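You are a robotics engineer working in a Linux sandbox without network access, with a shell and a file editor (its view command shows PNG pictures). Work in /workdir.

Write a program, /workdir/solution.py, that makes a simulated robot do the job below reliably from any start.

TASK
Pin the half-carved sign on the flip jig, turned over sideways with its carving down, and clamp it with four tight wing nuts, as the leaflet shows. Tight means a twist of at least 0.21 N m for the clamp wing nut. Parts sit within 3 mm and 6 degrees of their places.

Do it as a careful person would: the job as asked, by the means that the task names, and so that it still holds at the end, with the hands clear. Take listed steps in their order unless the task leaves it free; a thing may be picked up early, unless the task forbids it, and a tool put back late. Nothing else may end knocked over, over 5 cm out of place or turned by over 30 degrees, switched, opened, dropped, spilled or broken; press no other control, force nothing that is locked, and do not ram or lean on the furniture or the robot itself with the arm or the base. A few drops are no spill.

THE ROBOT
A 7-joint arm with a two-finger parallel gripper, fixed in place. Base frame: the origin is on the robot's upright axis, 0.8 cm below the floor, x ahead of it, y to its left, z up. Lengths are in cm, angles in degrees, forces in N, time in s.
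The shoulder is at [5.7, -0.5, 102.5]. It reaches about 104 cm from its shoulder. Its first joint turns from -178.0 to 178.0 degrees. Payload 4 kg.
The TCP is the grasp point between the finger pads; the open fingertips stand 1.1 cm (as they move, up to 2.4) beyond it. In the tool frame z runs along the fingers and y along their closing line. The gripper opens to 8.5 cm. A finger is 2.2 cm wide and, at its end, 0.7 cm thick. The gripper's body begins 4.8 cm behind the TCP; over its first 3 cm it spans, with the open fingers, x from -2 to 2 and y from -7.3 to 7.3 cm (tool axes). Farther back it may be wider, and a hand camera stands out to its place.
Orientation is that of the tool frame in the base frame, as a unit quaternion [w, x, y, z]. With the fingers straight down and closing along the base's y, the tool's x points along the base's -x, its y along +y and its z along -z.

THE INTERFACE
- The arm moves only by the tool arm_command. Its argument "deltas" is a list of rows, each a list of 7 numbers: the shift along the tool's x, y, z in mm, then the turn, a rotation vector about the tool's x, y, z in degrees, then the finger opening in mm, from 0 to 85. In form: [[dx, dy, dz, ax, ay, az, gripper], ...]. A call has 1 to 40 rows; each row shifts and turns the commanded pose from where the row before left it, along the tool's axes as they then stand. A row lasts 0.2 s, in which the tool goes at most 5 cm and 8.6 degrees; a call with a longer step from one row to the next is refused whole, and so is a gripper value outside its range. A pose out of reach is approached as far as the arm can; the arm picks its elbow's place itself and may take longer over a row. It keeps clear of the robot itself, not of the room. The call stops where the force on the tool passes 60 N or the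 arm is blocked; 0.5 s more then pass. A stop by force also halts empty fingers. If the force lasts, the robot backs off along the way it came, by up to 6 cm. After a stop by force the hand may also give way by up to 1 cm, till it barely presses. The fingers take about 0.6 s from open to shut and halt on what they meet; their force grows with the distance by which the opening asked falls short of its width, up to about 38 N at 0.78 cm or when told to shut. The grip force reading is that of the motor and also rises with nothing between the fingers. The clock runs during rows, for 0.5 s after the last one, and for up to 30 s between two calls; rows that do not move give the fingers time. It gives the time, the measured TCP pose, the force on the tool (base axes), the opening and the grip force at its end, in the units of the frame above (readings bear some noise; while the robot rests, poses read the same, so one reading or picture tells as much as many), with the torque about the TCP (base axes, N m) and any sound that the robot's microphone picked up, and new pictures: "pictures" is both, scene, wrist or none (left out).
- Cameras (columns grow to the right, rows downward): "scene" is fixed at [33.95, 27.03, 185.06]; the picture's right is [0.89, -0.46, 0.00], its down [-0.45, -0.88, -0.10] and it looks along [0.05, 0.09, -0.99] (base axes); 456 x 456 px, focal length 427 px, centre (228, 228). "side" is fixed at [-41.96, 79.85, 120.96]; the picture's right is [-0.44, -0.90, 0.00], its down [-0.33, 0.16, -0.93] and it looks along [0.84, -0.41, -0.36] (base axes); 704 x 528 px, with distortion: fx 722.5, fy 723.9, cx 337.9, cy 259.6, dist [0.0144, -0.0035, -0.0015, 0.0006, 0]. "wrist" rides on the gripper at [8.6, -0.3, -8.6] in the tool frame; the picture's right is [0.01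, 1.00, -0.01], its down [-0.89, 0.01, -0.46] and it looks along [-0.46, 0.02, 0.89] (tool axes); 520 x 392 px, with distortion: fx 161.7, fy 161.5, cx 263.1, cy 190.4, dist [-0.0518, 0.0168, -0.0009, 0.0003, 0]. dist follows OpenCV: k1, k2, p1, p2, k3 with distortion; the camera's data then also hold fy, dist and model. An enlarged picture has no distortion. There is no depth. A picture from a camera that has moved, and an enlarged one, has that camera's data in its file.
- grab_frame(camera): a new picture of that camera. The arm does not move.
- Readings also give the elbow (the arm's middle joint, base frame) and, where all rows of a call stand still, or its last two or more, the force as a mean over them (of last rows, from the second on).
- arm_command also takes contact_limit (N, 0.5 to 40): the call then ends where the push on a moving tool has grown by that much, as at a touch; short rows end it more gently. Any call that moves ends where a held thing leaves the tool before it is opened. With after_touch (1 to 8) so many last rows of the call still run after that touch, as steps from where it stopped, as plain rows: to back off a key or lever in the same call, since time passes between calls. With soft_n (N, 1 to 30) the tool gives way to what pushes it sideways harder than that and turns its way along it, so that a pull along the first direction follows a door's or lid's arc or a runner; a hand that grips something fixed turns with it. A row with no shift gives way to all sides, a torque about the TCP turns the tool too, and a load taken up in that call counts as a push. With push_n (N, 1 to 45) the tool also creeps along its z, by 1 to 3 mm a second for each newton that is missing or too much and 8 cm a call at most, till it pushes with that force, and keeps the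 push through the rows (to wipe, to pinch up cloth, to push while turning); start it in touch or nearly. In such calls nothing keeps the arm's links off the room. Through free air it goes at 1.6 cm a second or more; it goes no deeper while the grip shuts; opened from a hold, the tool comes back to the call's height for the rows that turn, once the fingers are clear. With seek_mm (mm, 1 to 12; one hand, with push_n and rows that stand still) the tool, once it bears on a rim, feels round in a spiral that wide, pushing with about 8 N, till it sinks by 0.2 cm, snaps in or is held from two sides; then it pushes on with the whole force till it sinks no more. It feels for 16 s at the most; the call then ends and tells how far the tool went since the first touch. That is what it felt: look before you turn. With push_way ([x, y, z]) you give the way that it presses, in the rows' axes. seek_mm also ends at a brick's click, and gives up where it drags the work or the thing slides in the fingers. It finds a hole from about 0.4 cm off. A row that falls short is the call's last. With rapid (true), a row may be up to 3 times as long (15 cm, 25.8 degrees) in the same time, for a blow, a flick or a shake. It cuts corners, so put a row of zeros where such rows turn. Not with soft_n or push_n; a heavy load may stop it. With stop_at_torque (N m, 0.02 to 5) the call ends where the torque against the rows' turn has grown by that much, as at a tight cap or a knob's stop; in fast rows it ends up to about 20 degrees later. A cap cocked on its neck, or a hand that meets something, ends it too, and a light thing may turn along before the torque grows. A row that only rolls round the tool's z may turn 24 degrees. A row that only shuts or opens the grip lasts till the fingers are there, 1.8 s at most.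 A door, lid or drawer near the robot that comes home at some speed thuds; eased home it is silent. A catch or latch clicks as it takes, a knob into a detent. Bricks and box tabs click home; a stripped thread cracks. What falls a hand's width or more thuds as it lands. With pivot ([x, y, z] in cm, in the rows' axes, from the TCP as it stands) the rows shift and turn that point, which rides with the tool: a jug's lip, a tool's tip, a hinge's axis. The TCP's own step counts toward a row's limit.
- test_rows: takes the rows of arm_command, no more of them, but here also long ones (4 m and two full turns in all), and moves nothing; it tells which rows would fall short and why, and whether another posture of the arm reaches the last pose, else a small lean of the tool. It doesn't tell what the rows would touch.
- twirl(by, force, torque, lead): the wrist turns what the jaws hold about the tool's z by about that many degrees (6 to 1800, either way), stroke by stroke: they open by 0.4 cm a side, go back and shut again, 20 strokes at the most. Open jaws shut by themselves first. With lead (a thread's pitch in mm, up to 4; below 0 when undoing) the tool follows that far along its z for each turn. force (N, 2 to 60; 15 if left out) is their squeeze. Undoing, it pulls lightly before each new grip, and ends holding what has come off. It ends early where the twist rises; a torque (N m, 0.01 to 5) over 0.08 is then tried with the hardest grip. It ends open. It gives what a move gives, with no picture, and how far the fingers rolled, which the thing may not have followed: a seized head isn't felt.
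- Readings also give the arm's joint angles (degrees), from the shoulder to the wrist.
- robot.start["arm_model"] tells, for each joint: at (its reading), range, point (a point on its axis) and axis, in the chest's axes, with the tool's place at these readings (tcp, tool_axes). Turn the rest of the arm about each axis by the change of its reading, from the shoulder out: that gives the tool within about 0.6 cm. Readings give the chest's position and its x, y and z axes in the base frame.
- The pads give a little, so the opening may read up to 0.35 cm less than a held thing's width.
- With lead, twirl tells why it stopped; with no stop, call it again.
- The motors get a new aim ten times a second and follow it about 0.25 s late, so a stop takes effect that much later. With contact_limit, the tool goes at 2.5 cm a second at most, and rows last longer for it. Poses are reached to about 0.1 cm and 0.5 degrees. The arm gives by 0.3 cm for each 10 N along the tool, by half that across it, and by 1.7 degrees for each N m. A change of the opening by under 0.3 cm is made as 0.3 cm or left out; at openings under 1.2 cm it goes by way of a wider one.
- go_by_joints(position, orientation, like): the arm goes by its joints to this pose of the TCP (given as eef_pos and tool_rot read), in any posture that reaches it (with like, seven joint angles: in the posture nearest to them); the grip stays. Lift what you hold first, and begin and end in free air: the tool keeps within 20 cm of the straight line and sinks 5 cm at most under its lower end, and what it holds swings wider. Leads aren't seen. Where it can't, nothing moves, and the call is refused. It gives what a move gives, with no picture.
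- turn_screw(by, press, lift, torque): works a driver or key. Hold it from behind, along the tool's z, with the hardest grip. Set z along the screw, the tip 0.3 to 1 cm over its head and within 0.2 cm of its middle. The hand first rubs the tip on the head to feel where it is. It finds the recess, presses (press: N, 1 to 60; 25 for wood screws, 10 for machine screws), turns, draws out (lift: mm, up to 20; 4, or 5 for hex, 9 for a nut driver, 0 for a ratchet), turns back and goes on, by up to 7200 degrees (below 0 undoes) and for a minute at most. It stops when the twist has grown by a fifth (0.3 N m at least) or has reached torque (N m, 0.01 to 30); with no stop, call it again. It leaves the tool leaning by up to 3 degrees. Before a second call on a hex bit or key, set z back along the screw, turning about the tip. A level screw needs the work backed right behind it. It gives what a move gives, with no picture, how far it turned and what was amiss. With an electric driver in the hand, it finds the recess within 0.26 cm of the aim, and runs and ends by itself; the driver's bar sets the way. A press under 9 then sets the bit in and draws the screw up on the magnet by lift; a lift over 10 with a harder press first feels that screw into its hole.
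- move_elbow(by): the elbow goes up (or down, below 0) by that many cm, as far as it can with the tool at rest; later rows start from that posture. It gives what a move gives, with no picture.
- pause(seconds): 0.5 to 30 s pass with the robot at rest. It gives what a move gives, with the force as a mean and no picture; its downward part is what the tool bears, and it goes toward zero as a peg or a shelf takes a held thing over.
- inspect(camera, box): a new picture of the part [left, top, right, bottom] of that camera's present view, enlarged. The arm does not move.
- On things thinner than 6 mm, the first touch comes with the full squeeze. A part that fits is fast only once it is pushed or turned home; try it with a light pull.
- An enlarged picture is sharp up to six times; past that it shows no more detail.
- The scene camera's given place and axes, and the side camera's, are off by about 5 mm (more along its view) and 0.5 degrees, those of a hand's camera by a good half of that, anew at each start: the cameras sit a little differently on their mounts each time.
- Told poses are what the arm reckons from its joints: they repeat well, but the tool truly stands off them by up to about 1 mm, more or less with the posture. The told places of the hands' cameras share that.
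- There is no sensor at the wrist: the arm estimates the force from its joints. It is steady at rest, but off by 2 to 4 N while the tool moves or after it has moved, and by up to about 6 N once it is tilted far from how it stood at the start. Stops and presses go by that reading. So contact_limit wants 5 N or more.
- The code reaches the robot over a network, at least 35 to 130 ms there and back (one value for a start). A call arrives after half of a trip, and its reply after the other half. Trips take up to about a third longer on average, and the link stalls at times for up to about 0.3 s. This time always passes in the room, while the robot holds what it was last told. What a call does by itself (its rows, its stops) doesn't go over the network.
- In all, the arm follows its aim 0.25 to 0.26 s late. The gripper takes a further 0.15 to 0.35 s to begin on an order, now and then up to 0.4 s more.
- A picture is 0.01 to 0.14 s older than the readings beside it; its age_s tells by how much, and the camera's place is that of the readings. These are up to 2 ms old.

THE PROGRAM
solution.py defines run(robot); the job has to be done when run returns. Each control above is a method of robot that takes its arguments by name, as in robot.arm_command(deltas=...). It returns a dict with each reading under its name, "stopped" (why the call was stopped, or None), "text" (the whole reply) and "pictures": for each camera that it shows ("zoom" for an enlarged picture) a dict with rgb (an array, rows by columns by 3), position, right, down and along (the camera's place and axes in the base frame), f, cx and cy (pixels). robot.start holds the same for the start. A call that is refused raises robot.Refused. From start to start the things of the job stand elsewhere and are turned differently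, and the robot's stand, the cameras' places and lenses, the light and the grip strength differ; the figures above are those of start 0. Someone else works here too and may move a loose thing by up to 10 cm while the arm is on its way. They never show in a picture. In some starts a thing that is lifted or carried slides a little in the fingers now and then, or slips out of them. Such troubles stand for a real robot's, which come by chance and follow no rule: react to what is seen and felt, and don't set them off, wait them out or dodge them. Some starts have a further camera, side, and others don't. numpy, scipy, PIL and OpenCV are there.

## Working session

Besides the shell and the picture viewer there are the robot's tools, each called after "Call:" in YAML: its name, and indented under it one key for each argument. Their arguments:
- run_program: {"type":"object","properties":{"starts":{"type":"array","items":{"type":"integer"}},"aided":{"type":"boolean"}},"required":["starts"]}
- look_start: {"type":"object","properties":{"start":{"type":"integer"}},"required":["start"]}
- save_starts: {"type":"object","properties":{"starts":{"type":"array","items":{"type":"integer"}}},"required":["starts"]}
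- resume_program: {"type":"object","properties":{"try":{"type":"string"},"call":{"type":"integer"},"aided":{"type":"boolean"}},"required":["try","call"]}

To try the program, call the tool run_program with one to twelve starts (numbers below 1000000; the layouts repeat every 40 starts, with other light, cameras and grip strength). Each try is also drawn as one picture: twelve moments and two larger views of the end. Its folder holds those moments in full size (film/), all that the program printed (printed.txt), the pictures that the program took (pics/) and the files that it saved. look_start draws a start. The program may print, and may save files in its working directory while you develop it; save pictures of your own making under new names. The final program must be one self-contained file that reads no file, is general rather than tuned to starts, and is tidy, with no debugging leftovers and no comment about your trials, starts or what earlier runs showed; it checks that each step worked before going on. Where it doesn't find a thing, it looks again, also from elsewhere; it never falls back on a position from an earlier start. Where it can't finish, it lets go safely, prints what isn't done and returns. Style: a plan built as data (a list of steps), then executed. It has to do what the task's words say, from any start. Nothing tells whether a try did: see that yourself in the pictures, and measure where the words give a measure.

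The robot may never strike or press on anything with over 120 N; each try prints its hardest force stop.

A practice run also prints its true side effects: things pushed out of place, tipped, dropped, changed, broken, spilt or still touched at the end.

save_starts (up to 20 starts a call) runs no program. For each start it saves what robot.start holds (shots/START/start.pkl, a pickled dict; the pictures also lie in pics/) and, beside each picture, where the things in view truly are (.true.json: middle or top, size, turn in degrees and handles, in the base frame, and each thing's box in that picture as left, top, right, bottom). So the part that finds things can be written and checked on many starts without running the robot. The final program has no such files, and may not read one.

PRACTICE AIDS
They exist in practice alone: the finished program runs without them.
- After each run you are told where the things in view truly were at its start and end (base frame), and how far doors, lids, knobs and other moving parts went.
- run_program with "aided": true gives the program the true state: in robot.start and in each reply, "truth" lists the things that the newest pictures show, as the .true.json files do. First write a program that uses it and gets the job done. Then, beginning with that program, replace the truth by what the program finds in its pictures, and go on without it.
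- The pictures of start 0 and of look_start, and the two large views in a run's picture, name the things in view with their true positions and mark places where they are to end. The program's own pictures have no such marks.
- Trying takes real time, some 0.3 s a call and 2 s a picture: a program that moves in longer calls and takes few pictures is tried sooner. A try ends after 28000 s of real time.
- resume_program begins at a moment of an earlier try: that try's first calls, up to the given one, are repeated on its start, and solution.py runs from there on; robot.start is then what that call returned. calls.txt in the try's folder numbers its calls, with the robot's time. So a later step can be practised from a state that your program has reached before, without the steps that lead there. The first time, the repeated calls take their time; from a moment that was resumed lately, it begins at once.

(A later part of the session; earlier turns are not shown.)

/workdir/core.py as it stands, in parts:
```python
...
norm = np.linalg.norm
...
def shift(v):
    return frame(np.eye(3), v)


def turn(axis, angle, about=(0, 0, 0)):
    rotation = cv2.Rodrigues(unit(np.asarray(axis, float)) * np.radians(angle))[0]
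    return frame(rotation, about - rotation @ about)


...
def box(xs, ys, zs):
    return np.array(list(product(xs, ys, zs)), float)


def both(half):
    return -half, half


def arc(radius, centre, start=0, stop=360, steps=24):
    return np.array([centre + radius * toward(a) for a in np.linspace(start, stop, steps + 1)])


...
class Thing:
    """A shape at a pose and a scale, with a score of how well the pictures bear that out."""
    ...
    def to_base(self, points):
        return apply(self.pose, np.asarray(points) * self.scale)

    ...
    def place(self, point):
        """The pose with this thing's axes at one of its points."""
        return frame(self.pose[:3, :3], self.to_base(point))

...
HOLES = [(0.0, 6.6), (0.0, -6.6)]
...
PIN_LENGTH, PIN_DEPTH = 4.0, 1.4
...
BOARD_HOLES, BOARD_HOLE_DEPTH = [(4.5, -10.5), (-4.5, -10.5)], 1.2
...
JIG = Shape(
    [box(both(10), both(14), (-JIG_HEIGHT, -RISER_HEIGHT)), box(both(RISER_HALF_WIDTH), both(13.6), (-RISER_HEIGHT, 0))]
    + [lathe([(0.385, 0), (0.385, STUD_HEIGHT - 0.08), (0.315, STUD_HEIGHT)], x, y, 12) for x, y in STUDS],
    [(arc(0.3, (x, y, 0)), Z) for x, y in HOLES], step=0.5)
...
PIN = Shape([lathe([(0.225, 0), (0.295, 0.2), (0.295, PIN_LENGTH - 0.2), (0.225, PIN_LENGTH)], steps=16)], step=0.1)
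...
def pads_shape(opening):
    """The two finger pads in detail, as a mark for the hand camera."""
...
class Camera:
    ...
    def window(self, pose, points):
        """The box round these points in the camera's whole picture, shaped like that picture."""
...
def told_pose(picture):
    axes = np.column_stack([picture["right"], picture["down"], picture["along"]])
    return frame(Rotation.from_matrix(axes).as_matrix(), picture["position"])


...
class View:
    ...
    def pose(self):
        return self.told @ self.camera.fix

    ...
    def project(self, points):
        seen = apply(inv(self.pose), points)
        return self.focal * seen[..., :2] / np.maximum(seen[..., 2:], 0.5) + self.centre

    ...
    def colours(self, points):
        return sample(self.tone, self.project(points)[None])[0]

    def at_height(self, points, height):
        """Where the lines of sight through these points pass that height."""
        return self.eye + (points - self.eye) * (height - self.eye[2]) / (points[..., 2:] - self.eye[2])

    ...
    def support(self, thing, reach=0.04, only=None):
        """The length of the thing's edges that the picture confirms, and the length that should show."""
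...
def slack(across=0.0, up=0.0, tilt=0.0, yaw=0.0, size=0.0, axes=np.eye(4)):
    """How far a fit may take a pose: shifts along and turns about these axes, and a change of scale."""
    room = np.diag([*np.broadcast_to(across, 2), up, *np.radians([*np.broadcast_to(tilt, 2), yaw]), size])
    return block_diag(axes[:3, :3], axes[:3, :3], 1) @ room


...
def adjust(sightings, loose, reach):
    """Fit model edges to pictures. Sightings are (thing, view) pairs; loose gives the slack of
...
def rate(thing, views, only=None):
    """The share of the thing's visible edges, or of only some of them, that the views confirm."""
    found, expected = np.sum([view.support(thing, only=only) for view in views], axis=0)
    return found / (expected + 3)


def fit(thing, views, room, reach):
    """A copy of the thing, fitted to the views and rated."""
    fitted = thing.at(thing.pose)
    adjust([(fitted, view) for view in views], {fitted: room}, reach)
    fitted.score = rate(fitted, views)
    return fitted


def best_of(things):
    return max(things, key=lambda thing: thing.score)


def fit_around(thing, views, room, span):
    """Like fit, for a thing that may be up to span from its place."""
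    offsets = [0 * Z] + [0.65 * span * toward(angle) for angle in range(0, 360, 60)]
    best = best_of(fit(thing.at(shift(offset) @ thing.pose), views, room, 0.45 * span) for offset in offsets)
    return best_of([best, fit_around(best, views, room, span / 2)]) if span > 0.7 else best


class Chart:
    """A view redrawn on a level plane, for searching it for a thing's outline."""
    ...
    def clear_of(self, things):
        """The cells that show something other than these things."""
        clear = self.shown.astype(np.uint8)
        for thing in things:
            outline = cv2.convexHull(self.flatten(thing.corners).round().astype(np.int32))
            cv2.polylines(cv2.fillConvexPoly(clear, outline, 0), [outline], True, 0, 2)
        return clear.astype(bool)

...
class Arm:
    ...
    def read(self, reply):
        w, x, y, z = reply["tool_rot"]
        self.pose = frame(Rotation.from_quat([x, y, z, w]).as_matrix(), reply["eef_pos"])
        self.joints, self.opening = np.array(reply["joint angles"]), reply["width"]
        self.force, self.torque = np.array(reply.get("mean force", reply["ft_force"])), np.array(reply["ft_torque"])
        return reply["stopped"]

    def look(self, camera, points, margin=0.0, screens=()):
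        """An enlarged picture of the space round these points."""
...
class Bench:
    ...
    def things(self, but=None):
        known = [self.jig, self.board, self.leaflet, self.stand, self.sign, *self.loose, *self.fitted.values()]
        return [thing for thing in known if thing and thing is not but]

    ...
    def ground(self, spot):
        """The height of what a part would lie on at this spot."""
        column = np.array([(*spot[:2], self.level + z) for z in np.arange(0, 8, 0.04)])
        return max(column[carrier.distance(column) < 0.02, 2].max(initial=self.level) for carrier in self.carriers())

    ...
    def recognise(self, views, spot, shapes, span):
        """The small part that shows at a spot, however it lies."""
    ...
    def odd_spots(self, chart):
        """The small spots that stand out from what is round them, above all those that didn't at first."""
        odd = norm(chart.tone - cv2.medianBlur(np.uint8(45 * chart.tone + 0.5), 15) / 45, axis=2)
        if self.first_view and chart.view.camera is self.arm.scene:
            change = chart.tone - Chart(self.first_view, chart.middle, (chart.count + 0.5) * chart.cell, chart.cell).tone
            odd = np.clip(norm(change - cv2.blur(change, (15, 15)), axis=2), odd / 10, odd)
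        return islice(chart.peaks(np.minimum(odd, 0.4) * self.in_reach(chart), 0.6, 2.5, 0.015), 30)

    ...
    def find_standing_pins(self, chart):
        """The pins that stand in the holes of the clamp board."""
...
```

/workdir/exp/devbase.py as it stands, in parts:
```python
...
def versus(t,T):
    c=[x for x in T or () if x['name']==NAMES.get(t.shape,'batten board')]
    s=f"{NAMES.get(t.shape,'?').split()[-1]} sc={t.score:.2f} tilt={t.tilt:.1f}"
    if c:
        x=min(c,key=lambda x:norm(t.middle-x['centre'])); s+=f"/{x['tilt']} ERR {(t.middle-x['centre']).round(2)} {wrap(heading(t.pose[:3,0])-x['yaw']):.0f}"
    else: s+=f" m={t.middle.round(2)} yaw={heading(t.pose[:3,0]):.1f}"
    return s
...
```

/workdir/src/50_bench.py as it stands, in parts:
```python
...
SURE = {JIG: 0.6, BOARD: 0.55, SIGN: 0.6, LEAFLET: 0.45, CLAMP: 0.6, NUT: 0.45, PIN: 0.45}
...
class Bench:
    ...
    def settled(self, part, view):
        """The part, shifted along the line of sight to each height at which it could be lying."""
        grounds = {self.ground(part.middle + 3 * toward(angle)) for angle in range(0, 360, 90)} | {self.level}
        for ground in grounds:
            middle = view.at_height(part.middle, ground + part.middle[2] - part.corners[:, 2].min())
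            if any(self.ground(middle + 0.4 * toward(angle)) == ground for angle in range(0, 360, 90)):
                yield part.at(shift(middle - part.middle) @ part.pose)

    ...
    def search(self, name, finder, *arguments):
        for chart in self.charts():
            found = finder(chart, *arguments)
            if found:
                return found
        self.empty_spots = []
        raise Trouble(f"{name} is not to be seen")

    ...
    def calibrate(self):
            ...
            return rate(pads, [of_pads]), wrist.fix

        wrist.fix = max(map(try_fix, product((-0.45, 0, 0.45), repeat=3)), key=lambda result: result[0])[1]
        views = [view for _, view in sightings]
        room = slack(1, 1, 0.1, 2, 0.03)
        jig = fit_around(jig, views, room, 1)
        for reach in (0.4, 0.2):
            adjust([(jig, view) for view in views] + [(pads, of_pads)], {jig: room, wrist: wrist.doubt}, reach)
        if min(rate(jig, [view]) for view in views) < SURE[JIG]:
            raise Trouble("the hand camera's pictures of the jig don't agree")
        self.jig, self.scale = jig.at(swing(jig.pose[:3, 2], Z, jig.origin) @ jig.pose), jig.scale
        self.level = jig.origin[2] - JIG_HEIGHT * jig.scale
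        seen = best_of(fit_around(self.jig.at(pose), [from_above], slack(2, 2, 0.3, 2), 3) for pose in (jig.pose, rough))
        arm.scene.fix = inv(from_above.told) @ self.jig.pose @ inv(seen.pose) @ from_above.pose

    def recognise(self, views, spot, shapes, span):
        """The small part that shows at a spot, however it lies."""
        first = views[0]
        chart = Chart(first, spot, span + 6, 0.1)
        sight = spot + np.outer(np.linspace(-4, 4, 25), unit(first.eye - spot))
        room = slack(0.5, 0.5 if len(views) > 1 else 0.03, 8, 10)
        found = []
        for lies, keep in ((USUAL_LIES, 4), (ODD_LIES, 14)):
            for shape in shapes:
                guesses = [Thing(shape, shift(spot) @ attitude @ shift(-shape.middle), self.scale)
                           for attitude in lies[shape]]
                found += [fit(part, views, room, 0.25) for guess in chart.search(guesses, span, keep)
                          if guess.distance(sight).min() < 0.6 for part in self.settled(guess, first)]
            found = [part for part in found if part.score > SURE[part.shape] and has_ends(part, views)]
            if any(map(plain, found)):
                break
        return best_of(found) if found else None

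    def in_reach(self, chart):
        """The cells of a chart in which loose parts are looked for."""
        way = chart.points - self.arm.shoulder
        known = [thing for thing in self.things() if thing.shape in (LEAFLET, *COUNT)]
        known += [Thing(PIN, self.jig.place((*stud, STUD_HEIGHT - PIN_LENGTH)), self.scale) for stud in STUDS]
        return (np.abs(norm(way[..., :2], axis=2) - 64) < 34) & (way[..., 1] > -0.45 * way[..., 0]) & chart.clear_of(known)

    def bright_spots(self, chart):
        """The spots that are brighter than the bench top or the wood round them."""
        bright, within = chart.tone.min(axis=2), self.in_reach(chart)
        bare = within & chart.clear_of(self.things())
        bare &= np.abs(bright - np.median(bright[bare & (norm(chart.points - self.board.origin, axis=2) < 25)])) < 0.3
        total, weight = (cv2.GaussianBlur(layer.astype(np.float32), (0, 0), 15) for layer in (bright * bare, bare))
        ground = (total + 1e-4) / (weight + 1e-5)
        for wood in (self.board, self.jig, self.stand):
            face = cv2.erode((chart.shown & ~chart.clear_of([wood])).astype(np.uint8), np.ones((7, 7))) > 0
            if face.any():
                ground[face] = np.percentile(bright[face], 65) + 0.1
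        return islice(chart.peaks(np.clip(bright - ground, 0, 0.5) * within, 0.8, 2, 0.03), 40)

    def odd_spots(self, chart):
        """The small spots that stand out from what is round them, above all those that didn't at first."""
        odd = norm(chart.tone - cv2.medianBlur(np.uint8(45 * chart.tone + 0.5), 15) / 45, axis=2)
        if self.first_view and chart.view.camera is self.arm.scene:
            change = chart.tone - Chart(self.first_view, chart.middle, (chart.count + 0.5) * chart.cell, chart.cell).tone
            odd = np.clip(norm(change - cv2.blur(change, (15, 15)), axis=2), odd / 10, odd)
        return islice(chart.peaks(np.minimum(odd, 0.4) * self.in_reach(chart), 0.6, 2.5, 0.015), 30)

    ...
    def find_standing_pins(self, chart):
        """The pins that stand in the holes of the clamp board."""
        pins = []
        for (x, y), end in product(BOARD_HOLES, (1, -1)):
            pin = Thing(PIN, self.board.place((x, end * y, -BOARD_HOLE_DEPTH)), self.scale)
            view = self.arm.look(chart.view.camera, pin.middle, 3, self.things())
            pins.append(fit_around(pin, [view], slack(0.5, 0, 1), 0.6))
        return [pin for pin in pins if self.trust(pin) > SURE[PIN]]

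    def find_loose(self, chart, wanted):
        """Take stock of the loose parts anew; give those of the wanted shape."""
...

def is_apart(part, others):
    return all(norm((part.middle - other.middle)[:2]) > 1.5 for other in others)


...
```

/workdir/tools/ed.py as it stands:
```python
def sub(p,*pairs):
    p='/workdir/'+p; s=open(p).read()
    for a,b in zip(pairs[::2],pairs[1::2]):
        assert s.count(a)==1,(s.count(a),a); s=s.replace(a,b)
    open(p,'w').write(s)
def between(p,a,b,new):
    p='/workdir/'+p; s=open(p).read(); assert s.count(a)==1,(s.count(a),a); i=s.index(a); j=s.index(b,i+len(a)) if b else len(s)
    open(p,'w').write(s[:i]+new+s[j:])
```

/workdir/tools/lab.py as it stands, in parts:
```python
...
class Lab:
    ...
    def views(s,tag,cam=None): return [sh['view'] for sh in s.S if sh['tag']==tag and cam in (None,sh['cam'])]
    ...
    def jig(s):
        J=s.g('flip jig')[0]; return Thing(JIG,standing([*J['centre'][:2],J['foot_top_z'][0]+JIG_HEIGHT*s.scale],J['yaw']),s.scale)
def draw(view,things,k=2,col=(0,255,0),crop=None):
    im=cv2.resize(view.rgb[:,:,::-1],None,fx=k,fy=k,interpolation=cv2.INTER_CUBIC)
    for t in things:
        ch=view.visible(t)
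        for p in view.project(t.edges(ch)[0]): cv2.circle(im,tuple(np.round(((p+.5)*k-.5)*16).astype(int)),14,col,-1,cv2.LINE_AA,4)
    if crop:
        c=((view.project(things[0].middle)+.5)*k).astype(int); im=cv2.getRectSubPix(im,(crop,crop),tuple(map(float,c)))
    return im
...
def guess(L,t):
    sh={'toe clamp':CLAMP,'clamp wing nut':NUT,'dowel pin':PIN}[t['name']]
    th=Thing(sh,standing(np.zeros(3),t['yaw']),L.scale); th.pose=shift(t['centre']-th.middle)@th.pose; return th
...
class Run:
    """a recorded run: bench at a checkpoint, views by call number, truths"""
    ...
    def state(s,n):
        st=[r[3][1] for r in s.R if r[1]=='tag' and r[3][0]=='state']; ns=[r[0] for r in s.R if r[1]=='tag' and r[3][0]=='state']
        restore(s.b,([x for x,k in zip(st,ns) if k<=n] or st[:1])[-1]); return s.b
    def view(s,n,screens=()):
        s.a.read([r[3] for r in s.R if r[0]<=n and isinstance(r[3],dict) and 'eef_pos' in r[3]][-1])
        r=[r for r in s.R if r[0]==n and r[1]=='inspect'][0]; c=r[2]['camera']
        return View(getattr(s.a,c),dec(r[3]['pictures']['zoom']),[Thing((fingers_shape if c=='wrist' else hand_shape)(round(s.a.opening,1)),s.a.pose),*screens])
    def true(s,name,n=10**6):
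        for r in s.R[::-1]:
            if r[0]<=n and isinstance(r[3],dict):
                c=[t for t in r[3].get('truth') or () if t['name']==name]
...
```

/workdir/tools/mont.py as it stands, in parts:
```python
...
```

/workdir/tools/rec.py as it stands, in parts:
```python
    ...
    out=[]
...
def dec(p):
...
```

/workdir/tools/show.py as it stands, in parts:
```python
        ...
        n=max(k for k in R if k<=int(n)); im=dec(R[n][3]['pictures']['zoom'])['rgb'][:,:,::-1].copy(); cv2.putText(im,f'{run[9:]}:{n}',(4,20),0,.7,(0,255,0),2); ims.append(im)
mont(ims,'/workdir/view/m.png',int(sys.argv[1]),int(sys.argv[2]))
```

```bash
cd /workdir && cat > /tmp/c3.py <<'E'
exec(open('/workdir/tools/lab.py').read())
from multiprocessing import Pool
cv2.setNumThreads(0)
def one(d):
    r=Run(d[5:],1); w=r.a.wrist; was=w.fix
    ns=[x[0] for x in r.R if x[1]=='inspect' and x[2]['camera']=='wrist'][:5]
    v=r.view(ns[4]); v.screens=[]; pads=Thing(pads_shape(5.025),r.a.pose)
    def glance(offset):
        w.fix=shift(offset); return v.support(pads,0.12)[0]
    def try_fix(offset):
        w.fix = shift(offset); adjust([(pads, v)], {w: w.doubt}, 0.15); return rate(pads, [v]), w.fix
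    t0=time.time()
    g=sorted(product(*[np.arange(-1,1.1,.25)]*2,np.arange(-2,2.1,.4)),key=glance)[::-1][:30]
    res0=list(map(try_fix,g))
    res=sorted(res0,key=lambda r:-r[0])
    ok=[norm((f-res[0][1])[:3,3])<.25 for _,f in res0]
    w.fix=res[0][1]
    cv2.imwrite(f'/tmp/pad_{d[5:]}.png',draw(v,[pads],1))
    return ' '.join(map(str,(d[5:],'%.2f'%res[0][0],res[0][1][:3,3].round(2),was[:3,3].round(2),'hits',sum(ok),'first',ok.index(True),'next %.2f'%max([s for (s,_),o in zip(res0,ok) if not o],default=0),'t%.1f'%(time.time()-t0))))
with Pool(4) as p:
    for s in p.imap(one,sorted(glob.glob('runs/028*')+glob.glob('runs/029*')+glob.glob('runs/030*'),key=lambda d:int(d.split('start')[1]))): print(s)
E
nproc; python3 /tmp/c3.py
```

```text
2
029_start0 0.80 [-0.35 -0.31 -0.08] [-0.34 -0.27 -0.09] hits 6 first 0 next 0.57 t4.3
028_start1 0.79 [-0.15 -0.29 -0.06] [-0.17 -0.27 -0.07] hits 1 first 24 next 0.54 t4.6
030_start1 0.79 [-0.17 -0.32 -0.03] [-0.2  -0.28 -0.04] hits 1 first 27 next 0.54 t4.5
030_start2 0.79 [-0.12  0.07 -0.06] [-0.11  0.09 -0.07] hits 1 first 1 next 0.58 t4.3
029_start3 0.79 [-0.1  -0.13  0.26] [-0.13 -0.1   0.25] hits 3 first 1 next 0.55 t4.7
028_start4 0.84 [-0.02 -0.21  0.16] [-0.04 -0.18  0.15] hits 6 first 0 next 0.61 t4.7
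029_start4 0.84 [-0.04 -0.17  0.23] [-0.06 -0.1   0.2 ] hits 6 first 0 next 0.62 t4.4
028_start5 0.84 [ 0.04 -0.2   0.58] [-0.   -0.13  0.56] hits 5 first 0 next 0.60 t4.5
030_start5 0.82 [ 0.02 -0.18  0.62] [-0.   -0.11  0.6 ] hits 4 first 0 next 0.59 t4.5
030_start6 0.81 [-0.26 -0.01  0.26] [-0.25  0.02  0.25] hits 6 first 0 next 0.55 t4.7
029_start7 0.83 [-0.08 -0.09 -0.63] [-0.13 -0.08 -0.64] hits 2 first 0 next 0.55 t4.4
028_start8 0.80 [-0.03 -0.14  0.1 ] [-0.01 -0.09  0.07] hits 5 first 0 next 0.55 t4.5
030_start8 0.80 [-0.07 -0.14  0.08] [-0.07 -0.09  0.05] hits 4 first 1 next 0.56 t4.3
028_start9 0.81 [-0.15 -0.4  -0.19] [-0.16 -0.36 -0.21] hits 1 first 3 next 0.53 t4.0
029_start9 0.81 [-0.07 -0.37 -0.19] [-0.05 -0.33 -0.21] hits 5 first 0 next 0.59 t4.4
029_start10 0.80 [-0.21  0.2   0.01] [-0.24  0.22  0.01] hits 6 first 0 next 0.57 t4.5
028_start11 0.81 [-0.06  0.05  0.09] [-0.07  0.12  0.07] hits 3 first 0 next 0.59 t4.8
029_start11 0.81 [-0.08  0.08  0.09] [-0.06  0.13  0.07] hits 3 first 0 next 0.60 t4.6
030_start11 0.81 [-0.09  0.02  0.09] [-0.11  0.03  0.09] hits 2 first 0 next 0.58 t4.4
029_start13 0.83 [-0.25 -0.01  0.4 ] [-0.25 -0.01  0.4 ] hits 5 first 0 next 0.62 t4.4
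030_start13 0.83 [-0.27 -0.03  0.41] [-0.27 -0.03  0.41] hits 4 first 0 next 0.62 t4.8
028_start14 0.81 [0.09 0.11 1.03] [0.1  0.17 1.01] hits 3 first 0 next 0.55 t4.9
029_start14 0.82 [0.05 0.12 1.04] [0.07 0.19 1.02] hits 4 first 0 next 0.58 t4.6
028_start15 0.80 [-0.05 -0.27  1.22] [-0.08 -0.26  1.22] hits 6 first 0 next 0.58 t4.2
030_start15 0.80 [ 0.   -0.19  1.23] [-0.12  0.44 -0.01] hits 5 first 0 next 0.54 t4.6
029_start16 0.78 [-0.21  0.23  0.26] [-0.22  0.24  0.26] hits 4 first 0 next 0.56 t4.4
029_start17 0.83 [ 0.08 -0.34 -0.41] [ 0.08 -0.32 -0.41] hits 3 first 2 next 0.55 t4.8
030_start18 0.84 [ 0.15 -0.15 -0.1 ] [ 0.1  -0.11 -0.12] hits 3 first 1 next 0.56 t4.7
028_start19 0.84 [ 0.03 -0.35  0.3 ] [-0.   -0.31  0.28] hits 5 first 0 next 0.61 t4.5
029_start19 0.84 [ 0.01 -0.36  0.28] [-0.01 -0.33  0.27] hits 5 first 0 next 0.61 t4.9
028_start47 0.84 [-0.04 -0.14  0.04] [-0.03 -0.15  0.04] hits 5 first 0 next 0.60 t4.6
030_start47 0.84 [-0.02 -0.16  0.03] [-0.01 -0.16  0.03] hits 5 first 0 next 0.60 t4.7
028_start50 0.84 [ 0.18 -0.01 -0.15] [ 0.2   0.07 -0.17] hits 4 first 0 next 0.61 t4.2
030_start50 0.84 [ 0.22 -0.07 -0.12] [ 0.26 -0.03 -0.13] hits 6 first 0 next 0.56 t4.1
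028_start52 0.83 [-0.13 -0.09  0.26] [-0.09 -0.03  0.25] hits 4 first 1 next 0.57 t4.0
030_start52 0.82 [-0.23 -0.11  0.32] [-0.23 -0.01  0.29] hits 4 first 0 next 0.59 t3.8
```

```bash
cd /workdir && sed -i 's/product(\*\[np.arange(-1,1.1,.25)\]\*2,np.arange(-2,2.1,.4))/product(np.linspace(-1,1,11),np.linspace(-1,1,21),np.linspace(-2,2,17))/; s/v.support(pads,0.12)/v.support(pads,0.08)/; s/Pool(4)/Pool(2)/; s/{w: w.doubt}, 0.15/{w: w.doubt}, 0.1/' /tmp/c3.py && python3 /tmp/c3.py | awk '{print $1,$2,$(NF-6),$(NF-5),$(NF-4),$(NF-3),$(NF-2),$(NF-1),$NF}' | paste - - 
```

```text
029_start0 0.80 hits 5 first 0 next 0.54 t6.5	028_start1 0.79 hits 8 first 0 next 0.55 t6.2
030_start1 0.79 hits 11 first 0 next 0.55 t6.0	030_start2 0.79 hits 11 first 0 next 0.57 t6.0
029_start3 0.79 hits 4 first 3 next 0.55 t6.3	028_start4 0.84 hits 13 first 0 next 0.64 t6.3
029_start4 0.84 hits 13 first 0 next 0.63 t6.2	028_start5 0.84 hits 7 first 2 next 0.60 t6.2
030_start5 0.82 hits 9 first 0 next 0.59 t6.2	030_start6 0.81 hits 16 first 0 next 0.58 t6.3
029_start7 0.83 hits 3 first 12 next 0.55 t6.1	028_start8 0.80 hits 12 first 0 next 0.55 t6.2
030_start8 0.80 hits 4 first 3 next 0.51 t6.1	028_start9 0.81 hits 5 first 10 next 0.53 t5.7
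029_start9 0.81 hits 9 first 0 next 0.60 t6.1	029_start10 0.80 hits 11 first 0 next 0.57 t6.1
028_start11 0.81 hits 6 first 2 next 0.60 t6.0	029_start11 0.81 hits 4 first 4 next 0.55 t6.1
030_start11 0.81 hits 3 first 15 next 0.55 t6.3	029_start13 0.83 hits 3 first 0 next 0.60 t6.3
030_start13 0.83 hits 3 first 0 next 0.60 t6.2	028_start14 0.81 hits 4 first 2 next 0.57 t6.2
029_start14 0.82 hits 8 first 0 next 0.58 t6.5	028_start15 0.80 hits 11 first 0 next 0.58 t6.4
030_start15 0.80 hits 9 first 0 next 0.54 t6.1	029_start16 0.78 hits 12 first 0 next 0.56 t6.2
029_start17 0.83 hits 4 first 7 next 0.55 t6.3	030_start18 0.84 hits 3 first 7 next 0.56 t6.3
028_start19 0.84 hits 10 first 0 next 0.61 t5.9	029_start19 0.84 hits 11 first 0 next 0.61 t5.9
028_start47 0.84 hits 13 first 0 next 0.61 t6.1	030_start47 0.84 hits 11 first 0 next 0.61 t6.5
028_start50 0.84 hits 14 first 0 next 0.61 t6.1	030_start50 0.84 hits 14 first 0 next 0.61 t6.0
028_start52 0.83 hits 4 first 1 next 0.58 t6.0	030_start52 0.82 hits 12 first 0 next 0.59 t6.3
```

```bash
cd /workdir && python3 - <<'E'
import sys; sys.path.insert(0,'tools')
from ed import *
sub('src/50_bench.py','''        def try_fix(offset):
            wrist.fix = shift(offset)
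            adjust([(pads, of_pads)], {wrist: wrist.doubt}, 0.25)
            return rate(pads, [of_pads]), wrist.fix

        wrist.fix = max(map(try_fix, product((-0.45, 0, 0.45), repeat=3)), key=lambda result: result[0])[1]
''','''        def glance(offset):
            wrist.fix = shift(offset)
            return -of_pads.support(pads, 0.08)[0]

        def try_fix(offset):
            wrist.fix = shift(offset)
            adjust([(pads, of_pads)], {wrist: wrist.doubt}, 0.1)
            return rate(pads, [of_pads]), wrist.fix

        offsets = sorted(product(np.linspace(-1, 1, 11), np.linspace(-1, 1, 21), np.linspace(-2.25, 2.25, 19)), key=glance)
        wrist.fix = max(map(try_fix, offsets[:80]), key=lambda result: result[0])[1]
''','''        if min(rate(jig, [view]) for view in views) < SURE[JIG]:
''','''        if min(rate(pads, [of_pads]), *(rate(jig, [view]) for view in views)) < SURE[JIG]:
''')
E
cat > /tmp/p9.py <<'E'
exec(open('/workdir/tools/lab.py').read())
import re
ims=[]
for name in [f'030_start{s}' for s in (8,52,11,47,13,1,5,50,2,6,18)]+[f'028_start{s}' for s in (1,15,5,8,50,52,4,9,14,19,11,47)]:
    r=Run(name); log=open(f'runs/{name}/log.txt').read()
    n0=int(re.search(r'\[(\d+)\] # (DROP dowel)',log).group(1))
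    full=[x[0] for x in r.R if x[1]=='inspect' and x[2]['camera']=='scene' and x[2]['box'][2]-x[2]['box'][0]>400]
    ref=max(n for n in full if n<n0); now=min(n for n in full if n>n0)
    nf=min(int(n) for n in re.findall(r'\[(\d+)\] # STATE found',log) if int(n)>n0)
    b=r.state(nf); T=r.true('dowel pin',now); T0=r.true('dowel pin',ref)
    T=[t for t in T if all(norm(np.array(t['centre'])-u['centre'])>.5 for u in T0) and min(norm((b.jig.to_base((*h,0))-t['centre'])[:2]) for h in HOLES)>.3]
    if not T: print(name,'none'); continue
    c=np.array(T[0]['centre'])
    Z_=[x for x in r.R if x[1]=='inspect' and now<=x[0]<=nf and x[2]['camera']=='scene']
    w=r.a.scene.window(told_pose(r.a.scene.lens),c+box(both(6.5),both(6.5),[0]))
    x=min(Z_,key=lambda x:np.abs(np.array(x[2]['box'])-w).sum())
    v=r.view(x[0]); p=v.project(c); k=norm(c-v.eye)/v.focal
    im=cv2.resize(cv2.getRectSubPix(v.rgb[:,:,::-1].copy(),(int(10/k),)*2,tuple(map(float,p))),(250,250),interpolation=cv2.INTER_CUBIC)
    cv2.putText(im,name+' %d'%T[0]['tilt'],(2,14),0,.5,(0,255,0),1)
    ims.append(im); print(name,c,T[0]['tilt'],x[0],x[2]['box'],w)
while len(ims)%6: ims.append(ims[0]*0)
cv2.imwrite('view/m.png',np.vstack([np.hstack(ims[i:i+6]) for i in range(0,len(ims),6)]))
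E
python3 /tmp/p9.py
```

```text
030_start8 [34.4 31.2 76.9] 0 100 [145, 198, 221, 274] [144, 198, 220, 274]
030_start52 [47.3 14.8 76.9] 0 152 [235, 205, 311, 281] [232, 202, 314, 283]
030_start11 [38.7 33.1 78.3] 0 161 [190, 175, 266, 251] [191, 177, 267, 253]
030_start47 [60.4 -4.4 76.9] 0 142 [229, 275, 305, 351] [223, 271, 299, 347]
030_start13 [42.7 27.8 73.5] 90 92 [167, 206, 243, 282] [164, 210, 245, 291]
030_start1 [47.2 28.6 74.8] 90 94 [219, 176, 295, 252] [227, 178, 303, 254]
030_start5 [40.8 39.2 81.2] 0 113 [215, 160, 291, 236] [213, 157, 296, 240]
030_start50 [51.2 26.5 77.4] 0 97 [195, 141, 271, 217] [195, 141, 271, 217]
030_start2 [43.9 27.3 74.3] 90 144 [199, 235, 275, 311] [197, 232, 273, 308]
030_start6 [41.9 34.2 75.2] 0 133 [171, 214, 247, 290] [171, 213, 247, 289]
030_start18 [45.2 30.2 74.5] 90 92 [216, 155, 292, 231] [212, 161, 288, 237]
028_start1 [46.7 28.4 74.8] 90 89 [235, 222, 311, 298] [225, 180, 301, 256]
028_start15 [50.9 32.5 76.3] 0 144 [168, 185, 244, 261] [167, 185, 243, 261]
028_start5 [40.8 39.2 81.2] 0 123 [216, 161, 292, 237] [213, 157, 296, 240]
028_start8 [34.4 31.1 76.9] 0 89 [187, 215, 263, 291] [144, 198, 220, 274]
028_start50 [51.2 26.6 77.4] 0 122 [194, 142, 270, 218] [194, 141, 270, 217]
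028_start52 [43.9 17.9 77.2] 1 131 [238, 195, 314, 271] [211, 199, 293, 281]
028_start4 [46.7 23.1 78.9] 0 108 [207, 159, 283, 235] [207, 160, 283, 236]
028_start9 none
028_start14 [46.4 25.5 75. ] 90 134 [187, 241, 263, 317] [191, 245, 270, 324]
028_start19 none
028_start11 [50.7 27.4 76.2] 90 166 [247, 187, 323, 263] [247, 186, 323, 262]
028_start47 [59.3 -6.1 75.3] 90 148 [229, 275, 305, 351] [221, 280, 297, 356]
```

View /workdir/view/m.png

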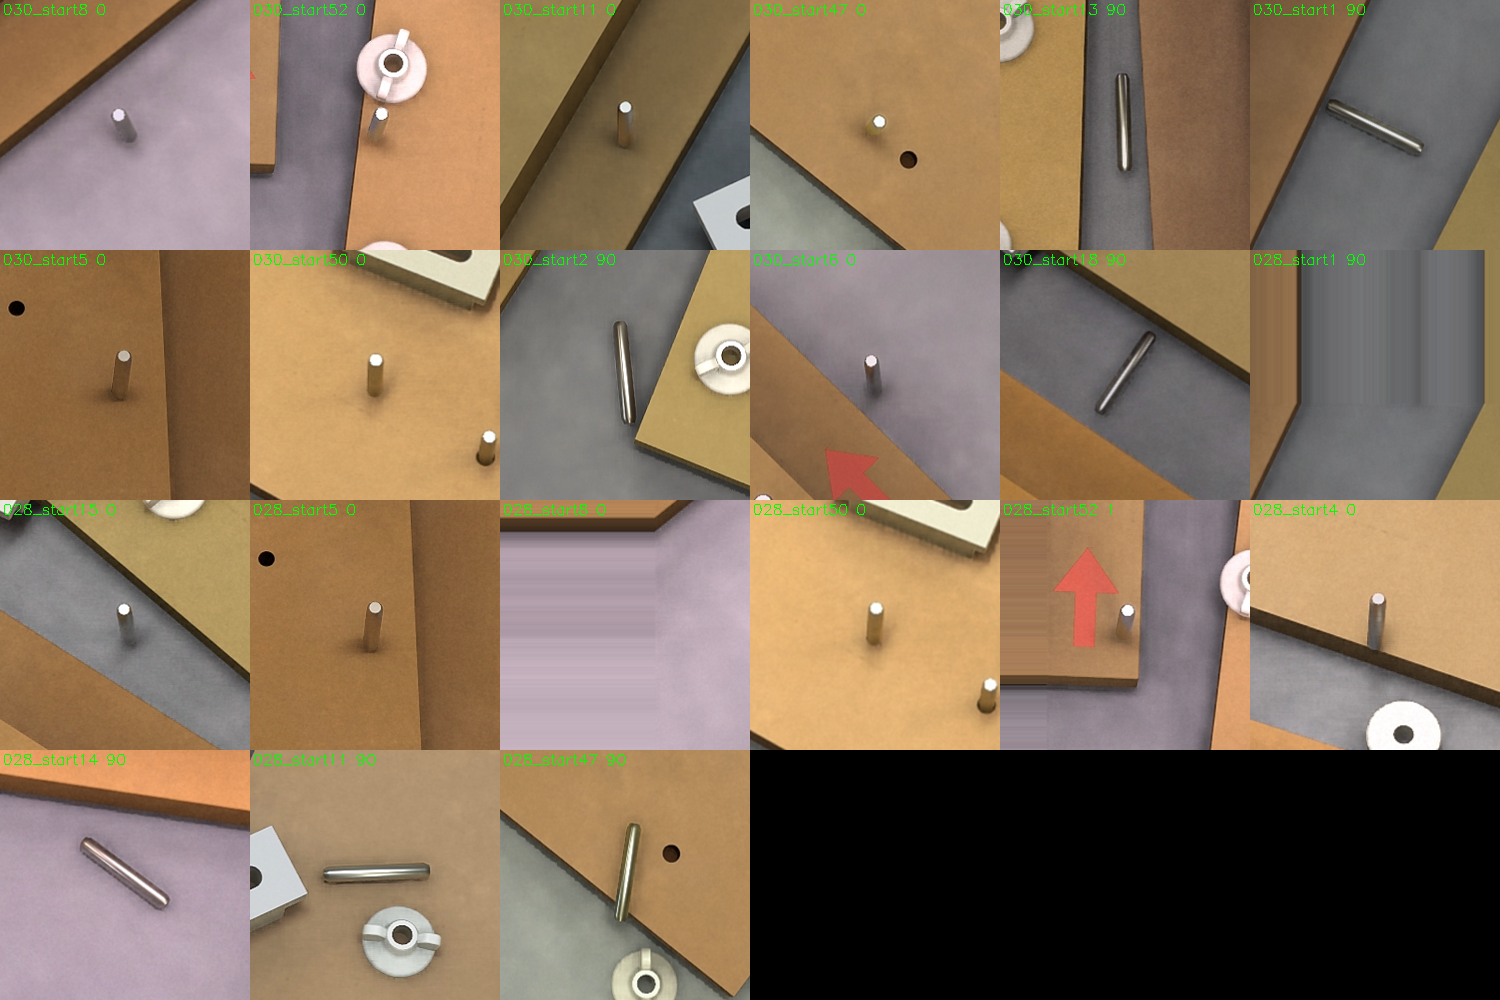

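```bash
cd /workdir && cat > /tmp/p10.py <<'E'
exec(open('/workdir/tools/lab.py').read())
import re
def DEBUG(*a): pass
def cases():
  for name in [f'030_start{s}' for s in (8,52,11,47,13,1,5,50,2,6,18)]+[f'028_start{s}' for s in (15,5,50,4,14,11,47)]:
    r=Run(name); log=open(f'runs/{name}/log.txt').read()
    n0=int(re.search(r'\[(\d+)\] # (DROP dowel)',log).group(1))
    full=[x[0] for x in r.R if x[1]=='inspect' and x[2]['camera']=='scene' and x[2]['box'][2]-x[2]['box'][0]>400]
    ref=max(n for n in full if n<n0); now=min(n for n in full if n>n0)
    nf=min(int(n) for n in re.findall(r'\[(\d+)\] # STATE found',log) if int(n)>n0)
    b=r.state(nf); TT=r.true('dowel pin',now); T0=r.true('dowel pin',ref)
    T=[t for t in TT if all(norm(np.array(t['centre'])-u['centre'])>.5 for u in T0) and min(norm((b.jig.to_base((*h,0))-t['centre'])[:2]) for h in HOLES)>.3]
    b.first_view=r.view(ref); v=r.view(now)
    Z_=[x for x in r.R if x[1]=='inspect' and now<=x[0]<=nf and x[2]['camera']=='scene']
    def insp(camera,box):
        x=min(Z_,key=lambda x:np.abs(np.array(x[2]['box'])-box).sum()); return {'pictures':{'zoom':dec(x[3]['pictures']['zoom'])}}
    r.a.robot.inspect=insp
    yield name,r,b,Chart(v,v.at_height(v.eye+v.pose[:3,2],b.level),80,.4),T[0],TT
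if __name__=='__main__':
  for name,r,b,ch,t,TT in cases():
    if t['tilt']>5: continue
    c=np.array(t['centre']); b.loose=[p for p in b.loose if p.shape is not PIN]
    v=r.a.look(r.a.scene,c,6.5,b.things())
    pin=fit_around(Thing(PIN,shift(c-2*b.scale*Z),b.scale),[v],slack(.3,0,0),.3)
    sp=list(b.odd_spots(ch)); d=[norm((ch.view.at_height(s,c[2])-c)) for s in sp]; k=int(np.argmin(d))
    s=ch.view.at_height(sp[k],b.ground(sp[k])+.3); p=b.recognise([v],s,[PIN],3)
    print(name,'true %.2f'%pin.score,(pin.middle-c).round(2),'top %.2f'%rate(pin,[v],PIN.points[:,2]>3.99),'spot',k,'%.2f'%d[k],p and versus(p,TT), 'holes',[round(p.score,2) for p in b.find_standing_pins(ch)])
E
python3 /tmp/p10.py
```

```text
030_start8 true 0.72 [-0.02 -0.05  0.  ] top 0.73 spot 0 0.10 None holes [np.float64(0.58), np.float64(0.64)]
030_start52 true 0.75 [ 0.11 -0.05  0.  ] top 0.80 spot 0 0.33 None holes []
030_start11 true 0.59 [0.01 0.03 0.  ] top 0.63 spot 0 0.36 None holes []
030_start47 true 0.40 [ 0.01 -0.04  0.  ] top 0.72 spot 13 0.86 None holes [np.float64(0.61), np.float64(0.52)]
030_start5 true 0.78 [-0.09  0.11  0.  ] top 0.70 spot 0 0.35 pin sc=0.76 tilt=2.1/0 ERR [-0.14  0.08 -0.05] -52 holes [np.float64(0.73)]
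030_start50 true 0.88 [-0.05  0.    0.  ] top 0.80 spot 0 0.13 pin sc=0.89 tilt=0.6/0 ERR [-0.03  0.   -0.07] -58 holes [np.float64(0.72)]
030_start6 true 0.82 [0.03 0.08 0.  ] top 0.79 spot 0 0.29 pin sc=0.70 tilt=2.1/0 ERR [-0.32  0.02  0.04] 65 holes []
028_start15 true 0.75 [-0.01 -0.06  0.  ] top 0.68 spot 0 0.27 pin sc=0.75 tilt=4.0/0 ERR [-0.1  -0.06 -0.11] -83 holes []
028_start5 true 0.77 [-0.11  0.03  0.  ] top 0.71 spot 0 0.42 pin sc=0.81 tilt=2.3/0 ERR [-0.16 -0.   -0.1 ] -52 holes [np.float64(0.73)]
028_start50 true 0.85 [0.02 0.01 0.  ] top 0.73 spot 0 0.19 pin sc=0.88 tilt=0.9/0 ERR [0.   0.01 0.03] -55 holes [np.float64(0.73)]
028_start4 true 0.85 [ 0.06 -0.12  0.  ] top 0.71 spot 0 0.48 pin sc=0.85 tilt=0.1/0 ERR [ 0.07 -0.12 -0.02] 1 holes [np.float64(0.83)]
```

```bash
cd /workdir && cat > /tmp/p11.py <<'E'
exec(open('/tmp/p10.py').read().split("if __name__")[0])
def shine(pin,v):
    top=pin.to_base(PIN_LENGTH*Z)
    return np.median(v.colours(arc(.1,top)).min(axis=1))-np.median(v.colours(arc(1,top)).min(axis=1))
for name,r,b,ch,t,TT in cases():
    c=np.array(t['centre']); b.loose=[p for p in b.loose if p.shape is not PIN]
    out=[]
    for (x, y), end in product(BOARD_HOLES, (1, -1)):
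        pin = Thing(PIN, b.board.place((x, end * y, -BOARD_HOLE_DEPTH)), b.scale)
        v=r.a.look(r.a.scene,pin.middle,3,b.things()); p=fit_around(pin,[v],slack(.5,0,1),.6)
        real=min(norm(p.middle-u['centre']) for u in TT)<1
        if real or p.score>.3: out.append('%s %.2f/%.2f/%.2f'%('PIN' if real else 'no',p.score,rate(p,[v],PIN.points[:,2]>3.99),shine(p,v)))
    if t['tilt']<5:
        v=r.a.look(r.a.scene,c,6.5,b.things())
        p=fit_around(Thing(PIN,shift(c-2*b.scale*Z),b.scale),[v],slack(.3,0,0),.3)
        out.append('DROP %.2f/%.2f/%.2f'%(p.score,rate(p,[v],PIN.points[:,2]>3.99),shine(p,v)))
    print(name,out)
E
python3 /tmp/p11.py
```

```text
030_start8 ['no 0.58/0.27/-1.05', 'PIN 0.64/0.74/0.66', 'DROP 0.72/0.73/0.45']
030_start52 ['no 0.37/0.35/-1.58', 'no 0.41/0.42/-1.48', 'DROP 0.75/0.80/0.86']
030_start11 ['no 0.39/0.32/-1.48', 'no 0.40/0.33/-1.46', 'DROP 0.59/0.63/1.07']
030_start47 ['no 0.61/0.28/-1.00', 'no 0.52/0.32/-1.07', 'DROP 0.40/0.72/0.89']
030_start13 ['PIN 0.71/0.66/0.52', 'no 0.54/0.23/0.60']
030_start1 ['no 0.35/0.34/-1.35', 'PIN 0.66/0.80/0.91']
030_start5 ['PIN 0.73/0.70/0.95', 'DROP 0.78/0.70/0.79']
030_start50 ['PIN 0.72/0.81/0.83', 'DROP 0.88/0.80/0.77']
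030_start2 ['no 0.42/0.28/-1.46', 'no 0.49/0.33/-1.30']
030_start6 ['DROP 0.82/0.79/0.48']
030_start18 ['no 0.34/0.15/-0.05', 'PIN 0.73/0.64/0.44']
028_start15 ['DROP 0.75/0.68/0.64']
028_start5 ['PIN 0.73/0.73/0.84', 'DROP 0.77/0.71/0.80']
028_start50 ['PIN 0.73/0.81/0.75', 'DROP 0.85/0.73/0.69']
028_start4 ['PIN 0.83/0.64/-0.04', 'DROP 0.85/0.71/0.53']
028_start14 []
028_start11 ['PIN 0.71/0.76/0.76', 'no 0.42/0.34/-1.51']
028_start47 ['no 0.56/0.32/-1.10', 'no 0.58/0.30/-1.05']
```

```bash
cd /workdir && python3 - <<'E'
import sys; sys.path.insert(0,'tools')
from ed import *
sub('src/50_bench.py','''        found = []
        for lies, keep in''','''        upright = Thing(PIN, shift(spot - PIN.middle), self.scale)
        found = [fit_standing(pin, views, 1.2) for pin in self.settled(upright, first) if PIN in shapes]
        for lies, keep in''',
'''            view = self.arm.look(chart.view.camera, pin.middle, 3, self.things())
            pins.append(fit_around(pin, [view], slack(0.5, 0, 1), 0.6))
''','''            pins.append(fit_standing(pin, [self.arm.look(chart.view.camera, pin.middle, 3, self.things())], 0.6))
''',
'''def is_apart(''','''def fit_standing(pin, views, span):
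    """A standing pin, fitted to the views. It is rated above all by its top, as its shaft mirrors the ground."""
    pin = fit_around(pin, views, slack(0.5, 0, 1), span)
    pin.score = (pin.score + 2 * rate(pin, views, PIN.points[:, 2] > PIN_LENGTH - 0.01)) / 3
    return pin


def is_apart(''',
'''self.in_reach(chart), 0.6, 2.5, 0.015), 30)''','''self.in_reach(chart), 0.5, 1.3, 0.015), 40)''',
'''        bare &= np.abs(bright - np.median(bright[bare & (norm(chart.points - self.board.origin, axis=2) < 25)])) < 0.3
''','''        nearest = np.argsort((norm(chart.points - self.board.origin, axis=2) + 1000 * ~bare).ravel())[:5000]
        bare &= np.abs(bright - np.median(bright.ravel()[nearest])) < 0.3
''')
E
cat > /tmp/p12.py <<'E'
exec(open('/tmp/p10.py').read().split("if __name__")[0])
for name,r,b,ch,t,TT in cases():
    bare=b.in_reach(ch)&ch.clear_of(b.things())
    n=(bare & (norm(ch.points - b.board.origin, axis=2) < 25)).sum()
    t0=time.time(); P=b.find_loose(ch,PIN)
    print(name,n,len(b.fitted),len(b.loose),[versus(p,TT) for p in P],round(time.time()-t0))
E
python3 /tmp/p12.py
```

```text
030_start8 6896 0 10 ['pin sc=0.71 tilt=0.8/0 ERR [ 0.01  0.02 -0.07] -28', 'pin sc=0.76 tilt=0.6/0 ERR [-0.02 -0.05  0.02] 30'] 6
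030_start52 5801 1 9 ['pin sc=0.61 tilt=89.8/0 ERR [-12.94   8.09  -3.6 ] -141'] 8
030_start11 5201 1 9 ['pin sc=0.59 tilt=1.8/0 ERR [-0.01 -0.06  0.06] -165'] 8
030_start47 7943 1 8 ['pin sc=0.54 tilt=3.1/0 ERR [ 0.71 -1.65  0.01] -152'] 9
030_start13 4747 0 10 ['pin sc=0.67 tilt=0.4/0 ERR [ 0.01 -0.09 -0.02] -39', 'pin sc=0.87 tilt=90.2/90 ERR [-0.03 -0.11 -0.04] -180'] 2
030_start1 5689 0 10 ['pin sc=0.76 tilt=0.2/0 ERR [ 0.07 -0.06 -0.15] 4', 'pin sc=0.55 tilt=87.0/90 ERR [-0.13 -0.18 -0.05] -1'] 2
030_start5 4908 0 10 ['pin sc=0.71 tilt=0.3/0 ERR [-0.01 -0.01 -0.12] -91', 'pin sc=0.76 tilt=2.1/0 ERR [-0.14  0.08 -0.05] -52'] 7
030_start50 5137 0 10 ['pin sc=0.78 tilt=0.4/0 ERR [-0.08 -0.07 -0.08] -164', 'pin sc=0.89 tilt=0.6/0 ERR [-0.03  0.   -0.07] -58'] 3
030_start2 5463 1 9 ['pin sc=0.60 tilt=2.4/90 ERR [-0.06 -1.74  1.7 ] -173'] 4
030_start6 6493 1 9 ['pin sc=0.80 tilt=0.2/0 ERR [0.01 0.08 0.04] 61'] 2
030_start18 6103 0 10 ['pin sc=0.67 tilt=0.1/0 ERR [ 0.1  -0.03 -0.08] -84', 'pin sc=0.51 tilt=2.7/90 ERR [ 0.43 -0.73  1.63] 131'] 2
028_start15 5724 1 9 ['pin sc=0.75 tilt=4.0/0 ERR [-0.1  -0.06 -0.11] -83'] 2
028_start5 4932 0 10 ['pin sc=0.73 tilt=0.3/0 ERR [ 0.13 -0.14 -0.2 ] 89', 'pin sc=0.81 tilt=2.3/0 ERR [-0.16 -0.   -0.1 ] -52'] 3
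028_start50 5128 0 10 ['pin sc=0.79 tilt=0.3/0 ERR [-0.    0.08  0.02] 16', 'pin sc=0.88 tilt=0.9/0 ERR [0.   0.01 0.03] -55'] 5
028_start4 4823 0 10 ['pin sc=0.70 tilt=0.2/0 ERR [ 0.01 -0.14 -0.02] 106', 'pin sc=0.85 tilt=0.1/0 ERR [ 0.07 -0.12 -0.02] 1'] 4
028_start14 5471 1 9 ['pin sc=0.63 tilt=95.4/90 ERR [-0.03  0.08 -0.26] 3'] 2
028_start11 5185 0 10 ['pin sc=0.74 tilt=0.1/0 ERR [0.07 0.04 0.02] -6', 'pin sc=0.66 tilt=85.1/90 ERR [ 0.01 -0.11  0.16] -1'] 8
028_start47 7891 1 8 ['pin sc=0.77 tilt=89.8/90 ERR [0.11 0.07 0.05] -0'] 8
```

```bash
cd /workdir && cat > /tmp/p13.py <<'E'
exec(open('/tmp/p10.py').read().split("if __name__")[0])
ims=[]
for name,r,b,ch,t,TT in cases():
    if t['tilt']<5 and name not in('030_start52','030_start47'): continue
    c=np.array(t['centre']); b.loose=[p for p in b.loose if p.shape is not PIN]
    v=r.a.look(r.a.scene,c,6.5,b.things())
    sp=list(b.odd_spots(ch)); d=[norm((ch.view.at_height(s,c[2])-c)) for s in sp]
    print(name,np.round(d[:6],1))
    if t['tilt']<5: continue
    G=[fit(Thing(PIN,shift(c)@turn(Z,y)@turn(X,90)@shift(-PIN.middle*b.scale),b.scale),[v],slack(.2,0.03,0,3),.08) for y in range(0,180,2)]
    g=best_of(G); g2=fit_around(g,[v],slack(.2,0.03,0,3),.2)
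    k=[i for i in range(len(d)) if d[i]<2.2][0]
    s=ch.view.at_height(sp[k],b.ground(sp[k])+.3); p=b.recognise([v],s,[PIN],3)
    p2=fit_around(p,[v],slack(.2,0.03,0,3),.25)
    print('   true %.2f %.2f'%(g.score,g2.score),(g2.middle-c).round(2),versus(p,TT),'|',versus(p2,TT))
    ims+=[draw(v,[g2],3,crop=500),draw(v,[p],3,crop=500)]
ims=[cv2.resize(i,(330,330)) for i in ims]
while len(ims)%6: ims.append(ims[0]*0)
cv2.imwrite('view/m.png',np.vstack([np.hstack(ims[i:i+6]) for i in range(0,len(ims),6)]))
E
python3 /tmp/p13.py
```

```text
030_start52 [ 0.3  7.3 15.2 53.4 54.5 52.4]
030_start47 [ 6.6  1.6  0.2 57.4 64.3 62.9]
030_start13 [1.2 1.1 0.3 2.3 2.4 9. ]
   true 0.87 0.87 [-0.02 -0.1  -0.  ] pin sc=0.87 tilt=90.2/90 ERR [-0.03 -0.11 -0.04] -180 | pin sc=0.87 tilt=90.2/90 ERR [-0.03 -0.11 -0.04] -180
030_start1 [ 1.8  0.5  0.7 12.1 49.5  1.8]
   true 0.60 0.60 [-0.03 -0.06  0.  ] pin sc=0.55 tilt=87.0/90 ERR [-0.13 -0.18 -0.05] -1 | pin sc=0.60 tilt=87.0/90 ERR [-0.03 -0.04 -0.05] -1
030_start2 [ 0.8  1.1 16.6  7.1  1.9  2.1]
   true 0.84 0.84 [0.01 0.1  0.  ] pin sc=0.60 tilt=2.4/90 ERR [-0.06 -1.74  1.7 ] -173 | pin sc=0.63 tilt=2.4/90 ERR [-0.1  -1.79  1.7 ] -173
030_start18 [ 1.9  0.3  1.   1.6  9.5 51.9]
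   true 0.79 0.79 [ 0.08 -0.03  0.  ] pin sc=0.51 tilt=2.7/90 ERR [ 0.43 -0.73  1.63] 131 | pin sc=0.56 tilt=2.7/90 ERR [ 0.43 -0.73  1.63] 131
028_start14 [ 1.5 45.9 46.9 44.5 10.  14. ]
   true 0.63 0.79 [ 0.06  0.08 -0.  ] pin sc=0.63 tilt=95.4/90 ERR [-0.03  0.08 -0.26] 3 | pin sc=0.80 tilt=95.4/90 ERR [ 0.11  0.13 -0.26] 2
028_start11 [ 1.6  0.3  1.2 48.  49.1 50.5]
   true 0.60 0.80 [ 0.1   0.09 -0.  ] pin sc=0.66 tilt=85.1/90 ERR [ 0.01 -0.11  0.16] -1 | pin sc=0.79 tilt=85.1/90 ERR [0.06 0.05 0.16] -1
028_start47 [ 1.3  1.9  7.6  1.4  0.1 59.6]
   true 0.78 0.78 [0.11 0.07 0.  ] pin sc=0.77 tilt=89.8/90 ERR [0.11 0.07 0.05] -0 | pin sc=0.77 tilt=89.8/90 ERR [0.11 0.07 0.05] -0
```

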